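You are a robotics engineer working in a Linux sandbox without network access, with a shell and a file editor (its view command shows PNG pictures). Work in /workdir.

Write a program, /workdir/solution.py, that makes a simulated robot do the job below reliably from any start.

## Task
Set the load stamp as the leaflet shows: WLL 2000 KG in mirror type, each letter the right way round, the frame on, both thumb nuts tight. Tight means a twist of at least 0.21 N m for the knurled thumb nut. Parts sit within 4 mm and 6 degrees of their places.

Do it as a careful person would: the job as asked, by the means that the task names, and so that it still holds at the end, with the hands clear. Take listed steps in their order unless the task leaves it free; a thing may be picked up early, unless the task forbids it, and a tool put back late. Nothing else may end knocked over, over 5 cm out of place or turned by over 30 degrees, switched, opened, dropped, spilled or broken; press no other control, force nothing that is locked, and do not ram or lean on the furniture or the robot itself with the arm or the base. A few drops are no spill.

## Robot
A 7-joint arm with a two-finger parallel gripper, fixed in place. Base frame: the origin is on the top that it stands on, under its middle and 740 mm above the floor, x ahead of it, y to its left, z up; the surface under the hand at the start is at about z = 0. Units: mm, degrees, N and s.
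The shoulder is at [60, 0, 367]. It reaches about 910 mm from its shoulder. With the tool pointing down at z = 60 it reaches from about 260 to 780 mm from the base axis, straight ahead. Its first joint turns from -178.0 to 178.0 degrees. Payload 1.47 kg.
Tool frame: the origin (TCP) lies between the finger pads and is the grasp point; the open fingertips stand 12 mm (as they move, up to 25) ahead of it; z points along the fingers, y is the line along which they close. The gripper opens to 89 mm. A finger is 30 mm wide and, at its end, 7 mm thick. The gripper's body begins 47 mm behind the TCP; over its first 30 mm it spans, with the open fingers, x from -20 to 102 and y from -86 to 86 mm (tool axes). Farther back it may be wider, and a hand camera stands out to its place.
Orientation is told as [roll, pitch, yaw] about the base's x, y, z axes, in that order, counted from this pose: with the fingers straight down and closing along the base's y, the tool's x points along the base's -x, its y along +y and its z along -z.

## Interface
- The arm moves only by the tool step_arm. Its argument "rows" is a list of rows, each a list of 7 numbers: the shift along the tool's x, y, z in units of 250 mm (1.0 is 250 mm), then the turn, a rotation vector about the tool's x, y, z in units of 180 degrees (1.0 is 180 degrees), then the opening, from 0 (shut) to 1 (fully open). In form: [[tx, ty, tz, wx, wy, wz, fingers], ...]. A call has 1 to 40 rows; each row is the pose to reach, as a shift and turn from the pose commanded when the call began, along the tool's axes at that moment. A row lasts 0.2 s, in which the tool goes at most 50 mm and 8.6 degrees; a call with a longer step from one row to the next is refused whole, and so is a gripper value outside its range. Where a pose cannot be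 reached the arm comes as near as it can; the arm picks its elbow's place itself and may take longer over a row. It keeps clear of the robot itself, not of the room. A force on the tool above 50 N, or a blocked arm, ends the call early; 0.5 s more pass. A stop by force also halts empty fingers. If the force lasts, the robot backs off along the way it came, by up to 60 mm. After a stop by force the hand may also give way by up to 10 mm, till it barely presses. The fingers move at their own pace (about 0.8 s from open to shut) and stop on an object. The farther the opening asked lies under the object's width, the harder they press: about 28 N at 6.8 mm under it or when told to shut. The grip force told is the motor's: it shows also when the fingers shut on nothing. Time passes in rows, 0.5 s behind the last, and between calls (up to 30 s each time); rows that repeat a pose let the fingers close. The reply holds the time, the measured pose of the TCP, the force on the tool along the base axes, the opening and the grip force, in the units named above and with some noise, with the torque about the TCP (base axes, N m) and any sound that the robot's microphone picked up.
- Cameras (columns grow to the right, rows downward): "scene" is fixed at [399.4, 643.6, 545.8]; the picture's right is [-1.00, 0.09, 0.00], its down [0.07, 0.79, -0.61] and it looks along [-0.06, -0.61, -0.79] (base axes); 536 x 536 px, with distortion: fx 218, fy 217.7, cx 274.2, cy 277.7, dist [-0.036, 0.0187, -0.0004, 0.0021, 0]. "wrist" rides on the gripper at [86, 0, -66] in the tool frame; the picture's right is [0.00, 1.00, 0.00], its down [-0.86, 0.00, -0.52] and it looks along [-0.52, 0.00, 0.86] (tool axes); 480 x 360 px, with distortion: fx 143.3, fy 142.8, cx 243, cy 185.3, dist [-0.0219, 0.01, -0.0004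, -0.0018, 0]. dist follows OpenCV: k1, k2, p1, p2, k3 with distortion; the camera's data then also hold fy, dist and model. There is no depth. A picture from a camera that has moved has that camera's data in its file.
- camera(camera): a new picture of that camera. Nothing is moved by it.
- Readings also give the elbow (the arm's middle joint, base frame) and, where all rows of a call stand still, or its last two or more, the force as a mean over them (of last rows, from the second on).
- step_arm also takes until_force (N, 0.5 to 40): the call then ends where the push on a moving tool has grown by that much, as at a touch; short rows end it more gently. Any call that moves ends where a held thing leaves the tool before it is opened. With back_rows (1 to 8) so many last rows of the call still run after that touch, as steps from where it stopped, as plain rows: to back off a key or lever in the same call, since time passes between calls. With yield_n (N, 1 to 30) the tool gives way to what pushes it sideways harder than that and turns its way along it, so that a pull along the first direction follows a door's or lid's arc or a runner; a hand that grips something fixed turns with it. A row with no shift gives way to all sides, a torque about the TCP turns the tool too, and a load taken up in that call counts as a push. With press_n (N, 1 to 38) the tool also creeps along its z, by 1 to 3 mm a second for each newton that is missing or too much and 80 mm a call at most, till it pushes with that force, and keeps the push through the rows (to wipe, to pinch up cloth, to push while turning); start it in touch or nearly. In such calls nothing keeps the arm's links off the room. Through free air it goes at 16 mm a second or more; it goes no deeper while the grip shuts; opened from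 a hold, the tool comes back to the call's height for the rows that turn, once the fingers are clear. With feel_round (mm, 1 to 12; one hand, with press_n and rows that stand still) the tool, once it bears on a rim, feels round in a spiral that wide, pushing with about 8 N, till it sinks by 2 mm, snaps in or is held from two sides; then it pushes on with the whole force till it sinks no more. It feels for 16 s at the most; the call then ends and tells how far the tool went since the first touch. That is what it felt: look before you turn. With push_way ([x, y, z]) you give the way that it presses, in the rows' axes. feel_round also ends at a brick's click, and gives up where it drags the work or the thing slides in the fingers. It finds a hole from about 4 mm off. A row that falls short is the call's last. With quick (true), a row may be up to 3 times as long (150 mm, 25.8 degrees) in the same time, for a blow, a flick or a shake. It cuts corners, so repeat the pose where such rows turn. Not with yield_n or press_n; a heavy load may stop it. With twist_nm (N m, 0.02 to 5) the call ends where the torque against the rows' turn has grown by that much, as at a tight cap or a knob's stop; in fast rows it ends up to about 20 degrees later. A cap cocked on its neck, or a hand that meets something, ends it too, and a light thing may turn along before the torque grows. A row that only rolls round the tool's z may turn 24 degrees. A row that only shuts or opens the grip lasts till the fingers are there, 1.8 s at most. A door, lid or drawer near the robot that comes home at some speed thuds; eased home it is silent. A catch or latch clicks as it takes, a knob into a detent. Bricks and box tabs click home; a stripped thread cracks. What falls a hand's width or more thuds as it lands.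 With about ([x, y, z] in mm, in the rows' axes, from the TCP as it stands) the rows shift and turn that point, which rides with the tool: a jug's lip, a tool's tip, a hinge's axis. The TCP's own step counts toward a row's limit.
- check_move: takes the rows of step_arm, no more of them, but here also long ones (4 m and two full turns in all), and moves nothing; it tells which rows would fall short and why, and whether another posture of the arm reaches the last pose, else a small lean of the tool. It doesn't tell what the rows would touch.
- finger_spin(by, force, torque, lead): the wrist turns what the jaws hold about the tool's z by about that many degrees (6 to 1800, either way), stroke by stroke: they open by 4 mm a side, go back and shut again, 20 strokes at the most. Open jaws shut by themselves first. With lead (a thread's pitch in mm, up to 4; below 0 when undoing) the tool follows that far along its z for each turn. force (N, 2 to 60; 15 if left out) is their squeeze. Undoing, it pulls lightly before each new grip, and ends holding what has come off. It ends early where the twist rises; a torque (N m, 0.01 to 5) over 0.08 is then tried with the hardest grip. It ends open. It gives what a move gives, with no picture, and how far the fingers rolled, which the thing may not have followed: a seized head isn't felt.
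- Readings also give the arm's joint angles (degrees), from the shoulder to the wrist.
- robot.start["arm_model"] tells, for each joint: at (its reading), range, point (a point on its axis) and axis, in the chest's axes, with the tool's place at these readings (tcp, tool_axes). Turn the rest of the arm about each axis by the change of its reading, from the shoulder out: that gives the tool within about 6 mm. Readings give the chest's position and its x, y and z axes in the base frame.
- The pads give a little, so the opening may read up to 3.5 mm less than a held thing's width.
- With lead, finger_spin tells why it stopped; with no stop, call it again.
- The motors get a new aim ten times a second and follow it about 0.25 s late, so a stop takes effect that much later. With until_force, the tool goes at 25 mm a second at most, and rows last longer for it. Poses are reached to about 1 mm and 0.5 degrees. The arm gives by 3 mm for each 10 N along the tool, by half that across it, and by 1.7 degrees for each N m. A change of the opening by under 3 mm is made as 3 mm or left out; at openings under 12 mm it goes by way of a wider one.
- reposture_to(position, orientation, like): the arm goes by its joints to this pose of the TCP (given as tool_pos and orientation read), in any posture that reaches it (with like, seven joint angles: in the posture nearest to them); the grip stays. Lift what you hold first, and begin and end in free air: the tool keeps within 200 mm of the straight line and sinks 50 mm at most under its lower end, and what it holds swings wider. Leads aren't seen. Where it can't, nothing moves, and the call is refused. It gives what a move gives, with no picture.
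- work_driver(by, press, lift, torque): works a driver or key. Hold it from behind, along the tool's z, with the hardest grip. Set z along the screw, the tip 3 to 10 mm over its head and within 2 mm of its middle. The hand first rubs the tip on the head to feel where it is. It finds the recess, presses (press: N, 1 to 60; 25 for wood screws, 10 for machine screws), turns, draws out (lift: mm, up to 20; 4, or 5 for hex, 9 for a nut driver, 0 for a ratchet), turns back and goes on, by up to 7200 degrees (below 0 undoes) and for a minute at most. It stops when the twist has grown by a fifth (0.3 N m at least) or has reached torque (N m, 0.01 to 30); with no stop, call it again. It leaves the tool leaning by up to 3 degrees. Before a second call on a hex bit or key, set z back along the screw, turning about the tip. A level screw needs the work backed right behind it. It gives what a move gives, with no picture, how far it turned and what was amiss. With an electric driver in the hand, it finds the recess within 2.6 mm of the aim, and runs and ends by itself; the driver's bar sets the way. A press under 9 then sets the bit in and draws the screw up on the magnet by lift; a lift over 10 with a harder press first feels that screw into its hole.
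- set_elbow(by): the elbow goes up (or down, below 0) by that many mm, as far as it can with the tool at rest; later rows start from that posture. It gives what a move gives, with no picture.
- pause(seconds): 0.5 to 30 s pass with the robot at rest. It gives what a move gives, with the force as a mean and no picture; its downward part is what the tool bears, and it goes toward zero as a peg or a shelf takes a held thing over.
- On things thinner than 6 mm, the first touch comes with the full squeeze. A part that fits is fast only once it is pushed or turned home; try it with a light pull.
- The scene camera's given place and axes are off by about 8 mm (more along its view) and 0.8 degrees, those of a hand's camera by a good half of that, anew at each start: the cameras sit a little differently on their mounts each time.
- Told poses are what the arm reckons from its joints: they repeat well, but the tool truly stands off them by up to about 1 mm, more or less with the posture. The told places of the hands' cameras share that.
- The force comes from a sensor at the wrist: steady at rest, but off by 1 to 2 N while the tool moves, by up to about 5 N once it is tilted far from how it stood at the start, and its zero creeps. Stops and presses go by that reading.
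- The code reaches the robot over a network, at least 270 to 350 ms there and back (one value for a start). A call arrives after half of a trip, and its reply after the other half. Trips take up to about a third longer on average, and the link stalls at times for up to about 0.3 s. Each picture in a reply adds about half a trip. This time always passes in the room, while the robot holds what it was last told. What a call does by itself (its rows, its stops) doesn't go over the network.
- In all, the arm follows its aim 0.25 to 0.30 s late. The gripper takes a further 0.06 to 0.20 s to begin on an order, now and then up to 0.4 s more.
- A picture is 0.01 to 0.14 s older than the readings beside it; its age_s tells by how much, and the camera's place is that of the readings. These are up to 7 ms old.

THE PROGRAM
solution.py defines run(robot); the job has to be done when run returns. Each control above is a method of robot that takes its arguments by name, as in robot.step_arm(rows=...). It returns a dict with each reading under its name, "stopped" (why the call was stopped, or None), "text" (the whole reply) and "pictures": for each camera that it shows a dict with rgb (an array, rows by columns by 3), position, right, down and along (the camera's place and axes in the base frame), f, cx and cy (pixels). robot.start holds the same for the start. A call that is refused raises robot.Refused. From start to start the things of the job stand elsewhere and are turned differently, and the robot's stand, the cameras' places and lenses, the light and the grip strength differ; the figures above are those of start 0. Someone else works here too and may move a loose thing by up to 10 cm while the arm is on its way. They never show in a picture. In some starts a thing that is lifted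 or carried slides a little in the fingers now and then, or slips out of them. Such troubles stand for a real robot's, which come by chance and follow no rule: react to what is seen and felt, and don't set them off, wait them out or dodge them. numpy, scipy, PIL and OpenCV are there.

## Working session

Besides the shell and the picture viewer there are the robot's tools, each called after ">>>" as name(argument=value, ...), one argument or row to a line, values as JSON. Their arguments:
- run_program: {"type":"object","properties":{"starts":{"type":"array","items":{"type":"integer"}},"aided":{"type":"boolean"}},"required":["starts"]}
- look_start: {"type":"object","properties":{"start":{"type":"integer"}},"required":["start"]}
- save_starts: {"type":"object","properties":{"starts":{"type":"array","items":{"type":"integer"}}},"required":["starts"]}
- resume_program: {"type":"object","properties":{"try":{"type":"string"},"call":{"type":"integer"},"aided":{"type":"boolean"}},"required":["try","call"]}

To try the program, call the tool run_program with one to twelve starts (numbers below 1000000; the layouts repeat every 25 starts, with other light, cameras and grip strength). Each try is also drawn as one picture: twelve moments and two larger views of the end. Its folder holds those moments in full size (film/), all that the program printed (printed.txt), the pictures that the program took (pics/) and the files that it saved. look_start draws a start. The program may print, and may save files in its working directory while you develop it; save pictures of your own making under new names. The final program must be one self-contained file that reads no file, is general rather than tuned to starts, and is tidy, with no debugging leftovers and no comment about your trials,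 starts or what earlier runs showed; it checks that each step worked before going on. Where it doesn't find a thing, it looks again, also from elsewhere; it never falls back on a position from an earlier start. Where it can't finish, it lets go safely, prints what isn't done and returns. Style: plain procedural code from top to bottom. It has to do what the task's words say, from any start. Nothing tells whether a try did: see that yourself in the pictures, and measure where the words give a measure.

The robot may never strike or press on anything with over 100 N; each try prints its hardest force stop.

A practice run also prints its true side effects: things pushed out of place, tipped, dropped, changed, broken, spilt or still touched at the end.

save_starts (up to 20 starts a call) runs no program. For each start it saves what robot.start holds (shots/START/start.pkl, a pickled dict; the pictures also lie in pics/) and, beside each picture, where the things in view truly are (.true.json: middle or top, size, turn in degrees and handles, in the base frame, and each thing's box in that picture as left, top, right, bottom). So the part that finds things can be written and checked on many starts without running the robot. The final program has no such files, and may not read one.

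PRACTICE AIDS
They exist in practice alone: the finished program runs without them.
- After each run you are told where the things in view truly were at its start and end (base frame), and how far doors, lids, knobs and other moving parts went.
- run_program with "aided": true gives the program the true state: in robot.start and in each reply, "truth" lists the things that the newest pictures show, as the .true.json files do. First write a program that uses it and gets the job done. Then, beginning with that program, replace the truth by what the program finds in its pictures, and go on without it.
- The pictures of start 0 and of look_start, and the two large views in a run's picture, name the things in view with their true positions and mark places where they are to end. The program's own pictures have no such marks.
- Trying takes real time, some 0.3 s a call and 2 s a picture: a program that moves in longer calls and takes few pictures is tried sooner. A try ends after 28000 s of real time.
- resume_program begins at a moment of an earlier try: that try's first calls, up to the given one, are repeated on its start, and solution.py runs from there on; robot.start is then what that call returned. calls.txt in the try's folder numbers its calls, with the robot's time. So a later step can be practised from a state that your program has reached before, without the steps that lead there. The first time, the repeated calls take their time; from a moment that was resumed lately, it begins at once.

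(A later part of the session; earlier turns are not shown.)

```bash
cd /workdir && cat src/80_job.py
```

```text
# ---------------------------------------------------------------- setting the line

def on_holder(x, z):
    return world.holder["pose"] @ shift(x, 0, z)


def slot(n):
    """How far along the holder the middle of the line's nth block belongs."""
    return POCKET_END - sum(WIDTH[kind] for kind in LINE[:n]) - WIDTH[LINE[n]] / 2


def move_holder(pose):
    """Takes a new pose for the holder, and so for all that is set on it."""
    change = pose @ inv(world.holder["pose"])
    for thing in world.things:
        if thing.get("set") or thing is world.holder:
            thing["pose"] = change @ thing["pose"]


def holder_face():
    """What shows the holder's place: its own top, or the frame once that covers it."""
    return world.frame if world.frame.get("set") else world.holder


def holder_stays():
    """Whether a new picture shows the holder where it was."""
    view, face = snap(), holder_face()
    which, pixels, normals = find_edges(view, face, 3, obstacles([face], 0))
    expected = project(view, apply(face["pose"], outline(face["kind"])[0][which]))[0]
    agreeing = abs(((pixels - expected) * normals).sum(1)) < 1.3
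    return agreeing.sum() > max(15, 0.6 * len(which))


def measure_holder():
    """Looks at the holder from both ends, after seeking it from higher up if it is not where it was."""
    face = holder_face()
    for _ in range(3):
        before, views = face["pose"], look_down(world.holder["pose"], [(-90, 0), (90, 0)], 190)
        agreeing = fit_edges([face], views, (8, 4, 2, 1.5), (3, 3, 0, 0, 0, 2))
        change, face["pose"] = face["pose"] @ inv(before), before
        if agreeing > 110:
            return move_holder(change @ world.holder["pose"])
        views = look_down(world.holder["pose"], [(-120, 0), (120, 0)], 330)
        found, share = match_patches("stamp" if face is world.frame else "holder", views, at(before), 200, HOLDER_TOP)
        move_holder(found if share > 0.4 else world.holder["pose"])
    raise Trouble("the holder is not to be seen")


def in_pocket(block):
    """Whether a block stands square in the pocket, the right way round."""
    pose = inv(world.holder["pose"]) @ block["pose"]
    turned = min(abs(yaw_of(pose)), 180 - abs(yaw_of(pose)) if block["kind"] in SYMMETRIC else 180)
    return turned < 8 and lean_of(pose) < 6 and (abs(at(pose) - POCKET_FLOOR * Z) < (POCKET_END, 2.5, 3)).all()


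def clear_holder(may_stay):
    """Takes away the loose parts that have fallen onto the holder, but for one that may stay."""
    for _ in range(6):
        room = moved(world.holder["pose"], spans((-150, 150, -27, 27, POCKET_FLOOR, 100)))
        parts = [part for part in known(*WIDTH, "nut") if not part.get("set") and not may_stay(part)
                 and clearance(moved(part["pose"], solid(part["kind"])), room)[0] < -1]
        if not parts:
            return
        if not any(map(shift_part, parts)):
            drag(parts[0])
    raise Trouble("something lies on the holder")


def carry_over(x, z, yaw=0, joints=None):
    """Takes the held thing to above a place on the holder, makes sure that the holder is still there, and tells the place."""
    travel(on_holder(x, z + 65) @ turn(Z, yaw) @ arm.hold, joints)
    if not holder_stays():
        measure_holder()
        travel(on_holder(x, z + 65) @ turn(Z, yaw) @ arm.hold, joints)
    return on_holder(x, z) @ turn(Z, yaw)


def leave_in_pocket(x, spiral):
    """Lets the held block go in the pocket, feeling it in if it bears high. In doubt, it is looked at."""
    block, place = arm.held, on_holder(x, POCKET_FLOOR)
    doubt = not feel_into(place, 3.5, 8, spiral)
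    release(place)
    move(shift(0, 0, 55) @ arm.aim)
    if doubt:
        confirm(block)


def bring_block(kind, x):
    """Lets a block into the pocket at x, where there is room for the fingers."""
    block = take_part(kind, lambda block: setting_grasp(block, on_holder(x, POCKET_FLOOR)))
    if lower_onto(carry_over(x, POCKET_FLOOR), expected=11) > 19:
        raise Trouble(f"something is in the way of the {kind}")
    leave_in_pocket(x, 3)
    return block


def bring_last_block(kind, x):
    """Stands the block on the holder's end, takes it anew by its rear, slides it up to the line and presses it in."""
    stage = -POCKET_END - 11
    block = take_part(kind, lambda block: setting_grasp(block, on_holder(stage, HOLDER_TOP)))
    if lower_onto(carry_over(stage, HOLDER_TOP)) > 14:
        raise Trouble(f"something is in the way of the {kind}")
    release(on_holder(stage, HOLDER_TOP))
    hold = shift(-5, 0, 11 + tip(BODY)) @ shift(-at(arm.hold)) @ arm.hold
    move(block["pose"] @ hold)
    arm.width = grip(0)
    arm.held, arm.hold = block, hold
    move(shift(0, 0, 2) @ arm.aim)
    touch(on_holder(x + 8, HOLDER_TOP + 2) @ hold, 2.5, 15)
    touch(shift(0, 0, POCKET_FLOOR - HOLDER_TOP - 5) @ arm.aim, 5, 5)
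    leave_in_pocket(x, 2)
    return block


def push_home(block, x):
    """Pushes a block along the pocket with the shut fingers; tells whether it met the one before it at x."""
    start = apply(inv(world.holder["pose"]), [at(block["pose"])])[0, 0] - 8
    behind = shift(-WIDTH[block["kind"]] / 2 - FINGER_WIDTH / 2, 0, HOLDER_TOP + 2.5 + tip(0))
    hands = np.array([behind @ DOWN, behind @ turn(Z, 180) @ DOWN])
    best, joints = easiest(on_holder(start, 0) @ hands)
    hand = hands[best]
    grip(0)
    travel(on_holder(start, 35) @ hand, joints)
    if touch(on_holder(start, 0) @ hand, 6, 2, pace=6) > 2:
        closed = False
    else:
        closed = abs(touch(on_holder(x + 5, 0) @ hand, 4, 7.5) - 5) < 2.5
    back = shift(-8 * world.holder["pose"][:3, 0]) @ arm.aim
    move(back, shift(0, 0, 60) @ back)
    return closed


def add_block(n):
    """Adds the nth block to the line, closed up to the one before it, and checks it."""
    kind, x, last = LINE[n], slot(n), n == len(LINE) - 1
    search(kind)
    clear_holder(lambda part: part["kind"] == kind and in_pocket(part))
    block = next(filter(in_pocket, loose(kind)), None) or (bring_last_block(kind, x) if last else bring_block(kind, x - GAP))
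    closed = last or push_home(block, x)
    block["pose"] = on_holder(x, POCKET_FLOOR)
    grip(WIDE)
    if not (closed and (kind == "blank" or is_there(block))):
        confirm(block)
    block["set"] = True
    world.line.append(block)


def set_block(n):
    """Sets the line up to its nth block. After repeated troubles, the block before it is looked at and set anew."""
    if world.attempt % 4 == 3 and world.line:
        look_again(world.line[-1])
    for k in range(len(world.line), n + 1):
        add_block(k)


# ---------------------------------------------------------------- the frame

def measure_frame(pose, reaches, give, rolls=(0,)):
    """Fits the frame, from this pose on, to pictures of its ends from both sides; tells whether they show it."""
    views = [view for x, y in ((-80, -70), (-80, 70), (80, 70), (80, -70))
             for view in look(at(pose @ shift(x, 0, 0)), at(pose @ shift(x, y, 0)) + 150 * Z)]
    fits = [{"kind": "frame", "pose": pose @ turn(X, roll)} for roll in rolls]
    for fit in fits:
        fit["score"] = fit_edges([fit], views, reaches, give)
    world.frame.update(best_first(fits)[0])
    return world.frame["score"] > 150


def find_frame():
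    """Finds the frame, however it lies: first round the place where it was, then in a wider ring."""
    frame, views = world.frame, []
    around = shift(at(frame["pose"])[:2], 0)
    for spots in ([(0, 0)], [(-170, -170), (170, -170), (170, 170), (-170, 170)]):
        views += look_down(around, spots, 330)
        pose, share = match_patches("frame", views, at(around), 300, REST_TOP, range(0, 180, 3))
        if share > 0.3 and measure_frame(shift(0, 0, 16) @ pose, (20, 14, 10, 6, 4, 2, 1.5), (9, 9, 12, 4, 4, 5), (0, -50, 50)):
            sunk = -apply(frame["pose"], oblong(146, FRAME_WIDTH / 2, 0))[:, 2].min()
            frame["pose"] = shift(0, 0, max(0, sunk)) @ frame["pose"]
            world.things.append(frame)
            return frame
    raise Trouble("the frame is not to be found")


def frame_offsets():
    """How far the frame's holes are from their seats at the most: sideways and in height."""
    holes = apply(inv(on_holder(0, FRAME_SEAT)) @ world.frame["pose"], [(STUD_AT, 0, 0), (-STUD_AT, 0, 0)])
    offsets = abs(holes) - STUD_AT * X
    return length(offsets[:, :2]).max(), offsets[:, 2].max()


def frame_is_seated():
    """Whether new pictures show the frame lying flat on the holder, over the studs."""
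    forget(world.frame)
    grip(WIDE)
    if not measure_frame(on_holder(0, FRAME_SEAT), (6, 4, 2, 1.5), (2, 2, 4, 0, 2, 1)) or max(frame_offsets()) > 3:
        return False
    world.frame.update(pose=on_holder(0, FRAME_SEAT), set=True)
    world.things.append(world.frame)
    return True


def press_frame_down():
    """Presses on both ends of the frame with the shut fingers, between the window and the stud."""
    grip(0)
    for x in (108, -108):
        goals = on_holder(x, FRAME_SEAT + FRAME_THICK + tip(0)) @ np.array([turn(Z, 90), turn(Z, -90)]) @ DOWN
        best, joints = easiest(goals)
        travel(shift(0, 0, 60) @ goals[best], joints)
        touch(shift(0, 0, -4) @ goals[best], 10, 5)
        move(shift(0, 0, 60) @ goals[best])


def measure_frame_in_hand():
    frame = arm.held
    agreeing = fit_edges([frame], [snap()], (20, 14, 9, 5, 2, 1.5), (6, 0, 4, 0, 5, 0), shift(-at(arm.pose)) @ arm.pose)
    if agreeing < 25:
        raise Trouble("the frame does not sit square in the fingers")
    arm.hold = inv(frame["pose"]) @ arm.pose


def frame_grasps(width, rails, rolls):
    """Grasps across the whole frame or across one of its rails, the best first. The tips may go right down to the table."""
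    options = list(itertools.product(rails, rolls, (0, 180), (0, -15, 15, -25, 25), (0, -15, 15, -35, 35), (-5.7, -2.7, 0)))
    holds = np.array([shift(0, rail, 0) @ turn(X, roll) @ turn(Z, flip) @ hold_from_above(side, low, tilt, width)
                      for rail, roll, flip, tilt, side, low in options])
    costs = np.array([(abs(roll) + abs(tilt) + abs(side)) / 6 + low for _, roll, _, tilt, side, low in options])
    return best_grasps(world.frame, holds, width, costs, np.arange(len(holds)) // 3, sink=1.7)


def take_frame():
    """Takes the frame across its width; where there is no room for that, it is first shifted by a rail, or dragged."""
    rail = (FRAME_WIDTH - RAIL) / 2
    for _ in range(3):
        grasps = frame_grasps(FRAME_WIDTH, [0], [0])
        if grasps:
            return pick_up(world.frame, grasps[0])
        grasps = frame_grasps(RAIL, (-rail, rail), (0, -20, 20, -40, 40))
        if grasps:
            pick_up(world.frame, grasps[0], 4)
            put_aside()
        else:
            drag(world.frame)
    raise Trouble("the fingers cannot get at the frame")


def lower_frame():
    """Lowers the held frame over the studs and the line, and lets it go once it is down."""
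    seat, joints = either_way_round(on_holder(0, FRAME_SEAT))
    travel(shift(0, 0, 60) @ seat @ arm.hold, joints)
    measure_frame_in_hand()
    for along, yaw in ((0, 0), (0, 0.4), (0, -0.4), (1.5, 0), (-1.5, 0), (0, 0.9), (0, -0.9)):
        aimed = seat @ flat(along, 0, yaw)
        move(shift(0, 0, 34) @ aimed @ arm.hold, rest=1, until_force=15)
        measure_frame_in_hand()
        move(shift(0, 0, 26) @ aimed @ arm.hold, rest=1, until_force=6)
        touch(aimed @ arm.hold, 4, 25)
        if feel_into(seat, 7, 8, 2):
            touch(shift(0, 0, -height_over(seat) - 1) @ arm.aim, 5, 9)
            release(seat)
            return move(shift(0, 0, 70) @ arm.aim)
    raise Trouble("the frame does not go onto the studs")


def put_frame_on():
    grip(WIDE)
    if not known("frame"):
        find_frame()
    aside, above = frame_offsets()
    if aside > 60:
        measure_holder()
    if aside > 3 or above > STUD_TOP - FRAME_SEAT - 3:
        take_frame()
        lower_frame()
    if not frame_is_seated():
        press_frame_down()
        if not frame_is_seated():
            raise Trouble("the frame is not seated")


# ---------------------------------------------------------------- the nuts

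def over_stud(x, z, hold):
    """The easiest clear turn for a nut in this hold to sit on the stud, and the arm's posture for it."""
    goals = np.array([on_holder(x, z) @ turn(Z, yaw) @ hold for yaw in range(0, 360, 30)])
    room = hand_room(goals, NUT_WIDTH, NUT_WIDTH + 12, obstacles(known("nut"), 0))
    best, joints = easiest(goals, np.where(room > 1, 0, np.inf))
    return 30 * best, joints


def put_nut_on(x):
    """Lets a nut down over the stud at x, to where the thread begins."""
    nut = take_part("nut", nut_grasp)
    place = carry_over(x, THREAD_TOP, *over_stud(x, THREAD_TOP, arm.hold))
    lower_onto(place, expected=11)
    if not feel_into(place, 4, 6, 4):
        raise Trouble("the nut does not go onto the stud")
    release(place)
    move(shift(0, 0, 50) @ arm.aim)
    return nut


def come_over_nut(x, hold, opening):
    """Brings the open hand over the stud at x; tells the tool's pose for this hold on a nut that is down."""
    yaw, joints = over_stud(x, NUT_SEAT, hold)
    goal = on_holder(x, NUT_SEAT) @ turn(Z, yaw) @ hold
    grip(opening)
    travel(shift(0, 0, 45) @ goal, joints)
    return goal


def stands_twist(twist):
    """Turns the gripped nut slowly; tells whether the reading of the twist rose as far as this."""
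    move(arm.aim @ turn(Z, 15), spin=0.5, twist_nm=max(0.05, twist - arm.reply["torque"][2]))
    return "torque" in (arm.reply["stopped"] or "")


def run_nut_down(nut, x):
    """Turns the nut on till it resists, then tries it with a firm grip; tells whether it stood that twist."""
    goal = come_over_nut(x, hold_from_above(0, HUB_HEIGHT, 0, NUT_WIDTH), NUT_WIDTH + 12)
    for margin in np.linspace(0.075, 0.025, 11):
        blocked = touch(flat(*at(goal)[:2], yaw_of(arm.aim @ DOWN), at(goal)[2]) @ DOWN, 6, 3, pace=5) > 3
        idle = arm.reply["torque"][2]
        gripped = not blocked and abs(grip(0) - NUT_WIDTH) < 3.5
        stood = gripped and nut.get("resists") and stands_twist(idle + TIGHT + margin)
        if gripped and not stood:
            reply = arm.robot.finger_spin(by=720, force=25, torque=TIGHT + 0.06, lead=NUT_PITCH)
            nut["resists"] = bool(note(reply, True)["stopped"])
        grip(NUT_WIDTH + 12)
        if stood or not gripped:
            break
    move(shift(0, 0, 45) @ arm.aim)
    if not gripped:
        forget(nut)
    return stood


def nut_is_down(x):
    """Whether the fingertips, on both sides of the stud, feel the nut's head as low as it sits on the frame."""
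    opening = STUD_WIDTH + 7
    goal = come_over_nut(x, hold_from_above(0, NUT_HEIGHT, 0, opening), opening)
    height = touch(shift(0, 0, -6) @ goal, 4, 8) - 6
    move(shift(0, 0, 45) @ goal)
    return abs(height) < 2.5


def fasten(x):
    """Puts a nut on the stud at x, unless one is there, and tightens it."""
    def on_stud(nut):
        return length((at(nut["pose"]) - at(on_holder(x, 0)))[:2]) < 6 and lean_of(nut["pose"]) < 15

    if not any(map(on_stud, known("nut"))):
        search("nut")
    clear_holder(on_stud)
    nut = next(filter(on_stud, known("nut")), None) or put_nut_on(x)
    nut["set"] = True
    grip(WIDE)
    measure_holder()
    if not run_nut_down(nut, x):
        raise Trouble("the nut does not come tight")
    if not nut_is_down(x):
        raise Trouble("the nut is not down on the frame")


# ---------------------------------------------------------------- the job

STEPS = [("finding the parts", survey),
         *[(f"setting block {n + 1} ({kind})", set_block, n) for n, kind in enumerate(LINE)],
         ("putting the frame on", put_frame_on),
         ("tightening the first nut", fasten, STUD_AT),
         ("tightening the second nut", fasten, -STUD_AT),
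         ("trying the first nut again", fasten, STUD_AT)]


def insist(name, step, *arguments):
    """Does a step; after a trouble it frees the hand and begins the step again. Tells whether the step was done."""
    for world.attempt in range(12):
        try:
            if world.attempt:
                let_go()
            step(*arguments)
            return True
        except Exception as trouble:
            print(f"Trouble in {name}: {trouble}.")
    return False


def run(robot):
    learn_arm(robot)
    world.lens_in_hand = inv(arm.pose) @ view_of(robot.start["pictures"]["wrist"]).told
    left = list(itertools.dropwhile(lambda step: insist(*step), STEPS))
    if not insist("clearing the hand", let_go) and arm.held:
        set_down_here()
    print("Not done: " + ", ".join(step[0] for step in left) + "." if left else "The stamp is set and both nuts are tight.")
```

```bash
cd /workdir && cat src/75_hands.py src/70_survey.py
```

```text
# ---------------------------------------------------------------- picking up and putting down

def is_there(thing):
    """Whether a new picture shows the thing where it is believed to be."""
    view, pose = snap(), thing["pose"]
    if thing is world.frame:
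        return fit_edges([thing], [view], (4, 2, 1.5), (5, 5, 0, 0, 0, 3)) > 50 and length(at(thing["pose"]) - at(pose)) < 3
    shifts = np.array(list(itertools.product(range(-8, 9), repeat=2)))
    scores, turned = agreement(thing["kind"], np.array([pose, pose @ turn(Z, 180)]), [clue_maps(view, middle_of(thing))], shifts)
    near = length(shifts) < 3.5
    return (scores.max() > max(25, 0.3 * thing["score"]) and near[scores.argmax()]
            and (scores.max() > turned[near].max() or thing["kind"] in SYMMETRIC or lean_of(pose) > 45))


def look_again(thing):
    """Replaces what is believed of a thing by what close pictures show in its place, if anything."""
    forget(thing)
    grip(WIDE)
    return find_frame() if thing is world.frame else inspect(sort_of(thing["kind"]), middle_of(thing), thing)


def confirm(thing):
    """Makes sure of a thing that is in doubt."""
    believed, found = dict(thing), look_again(thing)
    if not (found and same(found, believed)):
        raise Trouble(f"the {thing['kind']} is not where it was")
    forget(found)
    world.things.append(thing)


def pick_up(thing, grasp, leeway=2.4):
    """Takes and lifts a thing, if it is still there and is as wide in the fingers as it should be."""
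    for look_first in (True, False):
        above, behind, goal = way_in(thing["pose"] @ grasp["hold"])
        grip(grasp["opening"])
        travel(above, grasp["joints"])
        if not look_first or is_there(thing):
            break
        confirm(thing)
    above, behind, goal = way_in(thing["pose"] @ grasp["hold"])
    move(behind, until_force=8)
    if touch(goal, 6, 3, pace=5) > 3 or grip(0) < 9 or abs(arm.reply["opening"] - grasp["width"]) > leeway:
        grip(grasp["opening"])
        move(behind, above)
        forget(thing)
        arm.failed.append(grasp["joints"])
        raise Trouble(f"the fingers did not close on the {thing['kind']}")
    arm.held, arm.hold, arm.width = thing, grasp["hold"], arm.reply["opening"]
    move(*(way_up(thing, thing["pose"]) @ arm.hold), pace=20, spin=5)


def height_over(place):
    return at(arm.held["pose"])[2] - at(place)[2]


def lower_onto(place, expected=8):
    """Lowers the held thing till it bears; tells how high over the place that is."""
    move(shift(0, 0, 20) @ place @ arm.hold, until_force=6)
    touch(shift(0, 0, -8) @ place @ arm.hold, 3, 8 + expected)
    return height_over(place)


def feel_into(place, near, force, spiral):
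    """Feels the held thing into its place if it bears higher than near; tells whether it is then that far down."""
    height = height_over(place)
    for _ in range(2):
        if height > near:
            move(arm.aim, rest=10, press_n=force, feel_round=spiral, push_way=(-arm.aim[2, :3]).tolist())
            height = height_over(place)
            swing_to(arm.pose, arm.joints)
    return abs(height) <= near


def release(place):
    arm.held["pose"], arm.held = place, None
    grip(arm.width + 12)


def put_down(place, joints):
    thing, way = arm.held, way_up(arm.held, place)[::-1] @ arm.hold
    travel(way[0], joints)
    move(*way)
    lower_onto(place)
    release(place)
    world.used.append(at(place))
    move(*way_in(arm.aim)[1::-1])
    look_again(thing)


def either_way_round(place):
    """The place for the held frame, either end first, that the arm reaches more easily, and the posture for it."""
    places = np.array([place, place @ turn(Z, 180)])
    best, joints = easiest(places @ arm.hold)
    return places[best], joints


def rise(height):
    """Lifts the hand by up to this much, as far as there is room above it."""
    poses = np.array([shift(0, 0, up) @ arm.aim for up in np.linspace(0, np.clip(height, 0, 70), 8)])
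    room = clearance(moved(poses, load_boxes()), tall_boxes(), 8.0)
    move(poses[np.cumprod(room >= room[0]).sum() - 1], pace=10)


def set_down_here():
    """Lowers the held thing till it bears, and lets it go."""
    thing = arm.held
    move(shift(0, 0, -at(thing["pose"])[2]) @ arm.aim, pace=10, until_force=4)
    release(thing["pose"])
    forget(thing)
    rise(70)


def put_aside():
    """Puts the held thing down as it is: the frame on its rest, anything else on a bare part of the table."""
    thing, grasp = arm.held, {"hold": arm.hold, "width": arm.width, "joints": arm.joints}
    if thing is world.frame:
        return put_down(*either_way_round(known("rest")[0]["pose"] @ shift(0, 0, REST_TOP)))
    plan = place_for(thing, grasp, nearest_lie(thing), free_spots(thing))
    return put_down(*plan[1:]) if plan else set_down_here()


def let_go():
    """Frees the hand after a trouble: what it still holds is put down safely, and is to be looked for anew."""
    thing, arm.held = arm.held, None
    if thing:
        forget(thing)
    if thing and arm.reply["opening"] > 6 and grip(0) > 6:
        arm.held, arm.width = thing, arm.reply["opening"]
        rise(90 - at(thing["pose"])[2])
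        put_aside()
    rise(120 - at(arm.pose)[2])


def drag(thing):
    """Draws a thing that cannot be grasped towards open room, with the shut fingertips pressed on its top."""
    way, hand, joints = plan_drag(thing)
    grip(0)
    travel(way_in(hand)[0], joints)
    move(way_in(hand)[1], shift(0, 0, 6) @ hand, until_force=6)
    touch(shift(0, 0, -FACE) @ hand, 4, np.inf)
    move(*[arm.aim] * 5, shift(way) @ arm.aim, pace=2.5, press_n=4)
    swing_to(arm.pose, arm.joints)
    move(*way_in(arm.aim)[1::-1])
    thing["pose"] = shift(way) @ thing["pose"]
    look_again(thing)


def shift_part(part):
    """Brings a part, or else one that is in its way, to a free spot, standing if that can be done at once."""
    others = [other for other in known(*LINE, "nut") if not other.get("set") and length(at(other["pose"]) - at(part["pose"])) < 80]
    for thing in [part] + [other for other in others if other is not part]:
        plan = plan_shift(thing)
        if plan:
            pick_up(thing, plan[0], 20)
            put_down(*plan[1:])
            return True
    return False


def take_part(kind, grasp_for):
    """Picks up a standing part of the kind; one that lies, leans or stands badly is shifted first."""
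    for _ in range(8):
        search(kind)
        options = [(part, lean_of(part["pose"]) < 4 and grasp_for(part)) for part in loose(kind)]
        part, grasp = min(options, key=lambda option: option[1]["cost"] if option[1] else np.inf)
        if (grasp and grasp["cost"] < 9) or not any(shift_part(other) for other, _ in options):
            if grasp:
                pick_up(part, grasp)
                return part
            drag(part)
    raise Trouble(f"the fingers cannot get at the {kind}")

# ---------------------------------------------------------------- taking stock

def find_holder_and_frame():
    """Looks from high above, first where the hand starts and then farther round, till both are seen."""
    around = shift(arm.points[0, :2], 0)
    around = around @ turn(Z, np.degrees(np.arctan2(*(at(arm.pose) - at(around))[1::-1])))
    views = []
    for angles in ((-40, 0, 40), (80, 120), (-80, -120)):
        for k, angle in enumerate(angles):
            views += look_down(around @ turn(Z, angle), [(330, 0), (560, 0)][::(-1) ** k], 430)
        middle = np.mean([eye_of(view) for view in views], 0) * [1, 1, 0]
        _, rgb, seen = mosaic(views, middle, 400, 8)
        tints = chroma(rgb)[seen]
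        world.wood = np.median(tints[tints[:, 1] < np.median(tints[:, 1]) + 0.05], 0)
        holder, holder_share = match_patches("holder", views, middle, 100 + 70 * len(views), HOLDER_TOP)
        frame, frame_share = match_patches("frame", views, at(holder), 400, REST_TOP + FRAME_THICK, range(0, 180, 3))
        if holder_share > 0.5 and frame_share > 0.35:
            world.holder = {"kind": "holder", "pose": holder}
            world.frame = {"kind": "frame", "pose": shift(0, 0, REST_TOP) @ frame}
            world.things += [world.holder, world.frame]
            return views
    raise Trouble("the holder and the frame are not to be seen")


def find_leaflet_and_boards(views):
    """Finds the leaflet beyond the holder's handle and a board beyond each of its ends."""
    holder = world.holder["pose"]
    yaw = round(yaw_of(holder))
    for spots in ([(-200, 90), (200, 90)], [(300, 0), (0, 150), (-300, 0)]):
        views = views + look_down(holder, spots, 390)
        leaflet, share = match_patches("leaflet", views, at(holder @ shift(0, 300, 0)), 160, 0, range(yaw - 30, yaw + 31, 2))
        if share > 0.5:
            break
    else:
        raise Trouble("the leaflet is not to be seen")
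    world.things.append({"kind": "leaflet", "pose": leaflet})
    for end in (-300, 300):
        board, share = match_patches("board", views, at(holder @ shift(end, 0, 0)), 160, BOARD_TOP, range(yaw - 45, yaw + 46, 2))
        world.things += [{"kind": "board", "pose": board}] * bool(share > 0.45)


def sweep(offset=0):
    """Pictures of the whole working area."""
    spots = [(x + offset, y - offset) for k, x in enumerate((-370, -125, 125, 370)) for y in (-190, -20, 150)[::(-1) ** k]]
    return look_down(world.holder["pose"], spots, 250)


def calibrate():
    """Measures the holder, the frame and the boards, and with them how the camera sits on the hand."""
    views, pair = [], [world.holder, world.frame]
    for thing, x, height, yaw in ((1, 70, 170, 90), (1, -70, 170, 270), (1, 0, 220, 180),
                                  (0, 0, 220, 0), (0, -70, 170, 90), (0, 70, 170, 270)):
        yaws = yaw_of(world.holder["pose"]) + yaw + np.array([-30, 0, 30])
        views += look_down(pair[thing]["pose"], [(x, 0)], height, yaws=yaws)
    fit_edges(pair, views, (14, 10, 6, 4, 2), calibrate=True)
    views += sweep()
    if fit_edges(pair, views, (2, 1.5), calibrate=True) < 300:
        raise Trouble("the edges of the holder and the frame do not agree between the pictures")
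    fit_edges(known("board"), views, (8, 4, 2))
    world.things.append({"kind": "rest", "pose": shift(0, 0, -REST_TOP) @ world.frame["pose"]})
    return views


def middle_of(thing):
    return apply(thing["pose"], [(0, 0, top_of(thing["kind"]) / 2)])[0]


def is_free(point, without, margin):
    """Whether a point lies clear of the known things, but for those of the given kinds."""
    return clearance((shift(point)[None], np.ones((1, 3))), obstacles(known(*without), -9))[0] > margin


def same(one, other):
    """Whether two findings are of one thing in one pose."""
    between = inv(one["pose"]) @ other["pose"]
    turned = lean_of(between) if one["kind"] in SYMMETRIC else length(rotvec(between))
    return one["kind"] == other["kind"] and length(middle_of(one) - middle_of(other)) < 3 and turned < 10


def inspect(sort, point, expected=None):
    """Looks closely at a spot; the block or nut that is there, if any, becomes known."""
    point = np.array([*point[:2], ground_at(point) + 12])
    views = look_round(point)
    if not views:
        return None
    part = read_part(views, point, KINDS[sort])
    if length((middle_of(part) - point)[:2]) > 9:
        part = best_first([part, read_part(views, middle_of(part), KINDS[sort])])[0]
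    least = 38 if part["kind"] in ("blank", "nut") else 65
    least *= 0.5 if expected and same(part, expected) else 0.8 if world.attempt > 1 else 1
    if part["score"] < least or not is_free(middle_of(part), LARGE, 2):
        return None
    world.things.append(part)
    return part


def loose(kind):
    """The known parts of a kind that are not in their place yet; a block that doesn't stand may be of any kind."""
    standing = [part for part in known(kind) if not part.get("set") and lean_of(part["pose"]) < 45]
    others = [part for part in known(*KINDS[sort_of(kind)]) if lean_of(part["pose"]) > 6]
    return best_first(standing) or sorted(others, key=lambda part: part["kind"] != kind)


def lacking(kind):
    """Whether no loose part of the kind is known, or one of its sort has gone missing."""
    return not loose(kind) or len(known(*KINDS[sort_of(kind)])) < world.count[sort_of(kind)]


def take_stock(views, middle, half, wanted=None, height=14):
    """Inspects the clear spots in the views that nothing explains, and faint ones till a wanted kind is found."""
    spots = likely_spots(views, np.array([*middle[:2], height]), half)
    clear = [spot for spot in spots if spot[0] > 0.22 and is_free(spot[2], ["board"], 1)]
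    faint = [spot for spot in spots if spot[1] == sort_of(wanted)
             and not any(spot is other for other in clear) and is_free(spot[2], LARGE, 6)]
    faint = sorted(faint, key=lambda spot: length(spot[2] - world.last_seen) / 200 - spot[0])[:6]
    while clear or (faint and lacking(wanted)):
        clear.sort(key=lambda spot: length(spot[2] - at(arm.pose)))
        _, sort, point = (clear or faint).pop(0)
        if is_free([*point[:2], ground_at(point) + 8], LARGE, 3):
            inspect(sort, point)


def search(kind):
    """Looks for a part that is lacking: round the place where something was lost, then everywhere, then afresh."""
    if lacking(kind):
        grip(WIDE)
        near = [(-70, -70), (70, -70), (70, 70), (-70, 70)]
        take_stock(look_down(shift(world.last_seen[:2], 0), near, 230), world.last_seen, 200, kind)
    if lacking(kind):
        take_stock(sweep(), at(world.holder["pose"]), 600, kind)
    if not loose(kind):
        measure_holder()
        world.things = [thing for thing in world.things if thing.get("set") or thing["kind"] not in (*WIDTH, "nut")]
        take_stock(sweep(60), at(world.holder["pose"]), 600, kind, 22)
    world.count[sort_of(kind)] = len(known(*KINDS[sort_of(kind)]))
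    if not loose(kind):
        raise Trouble(f"no {kind} is to be found")


def survey():
    """Finds everything on the table."""
    world.mount, world.rounds, world.unseen = np.eye(4), 0, 275
    world.things, world.line, world.used, world.count = [], [], [], {"block": len(LINE), "nut": 2}
    move(shift(0, 0, max(0, 340 - at(arm.pose)[2])) @ arm.aim)
    find_leaflet_and_boards(find_holder_and_frame())
    world.unseen, world.last_seen = BOARD_TOP + FACE + 2.5, at(world.holder["pose"])
    take_stock(calibrate(), world.last_seen, 600)
    feet = [apply(thing["pose"], [(x, y, 0) for x in (-85, 85) for y in (-120, 120)]) for thing in known("board")]
    feet += [at(thing["pose"]) for thing in world.things] + [np.zeros(3)]
    world.table = cv2.convexHull(np.float32(np.vstack(feet)[:, :2]))
```

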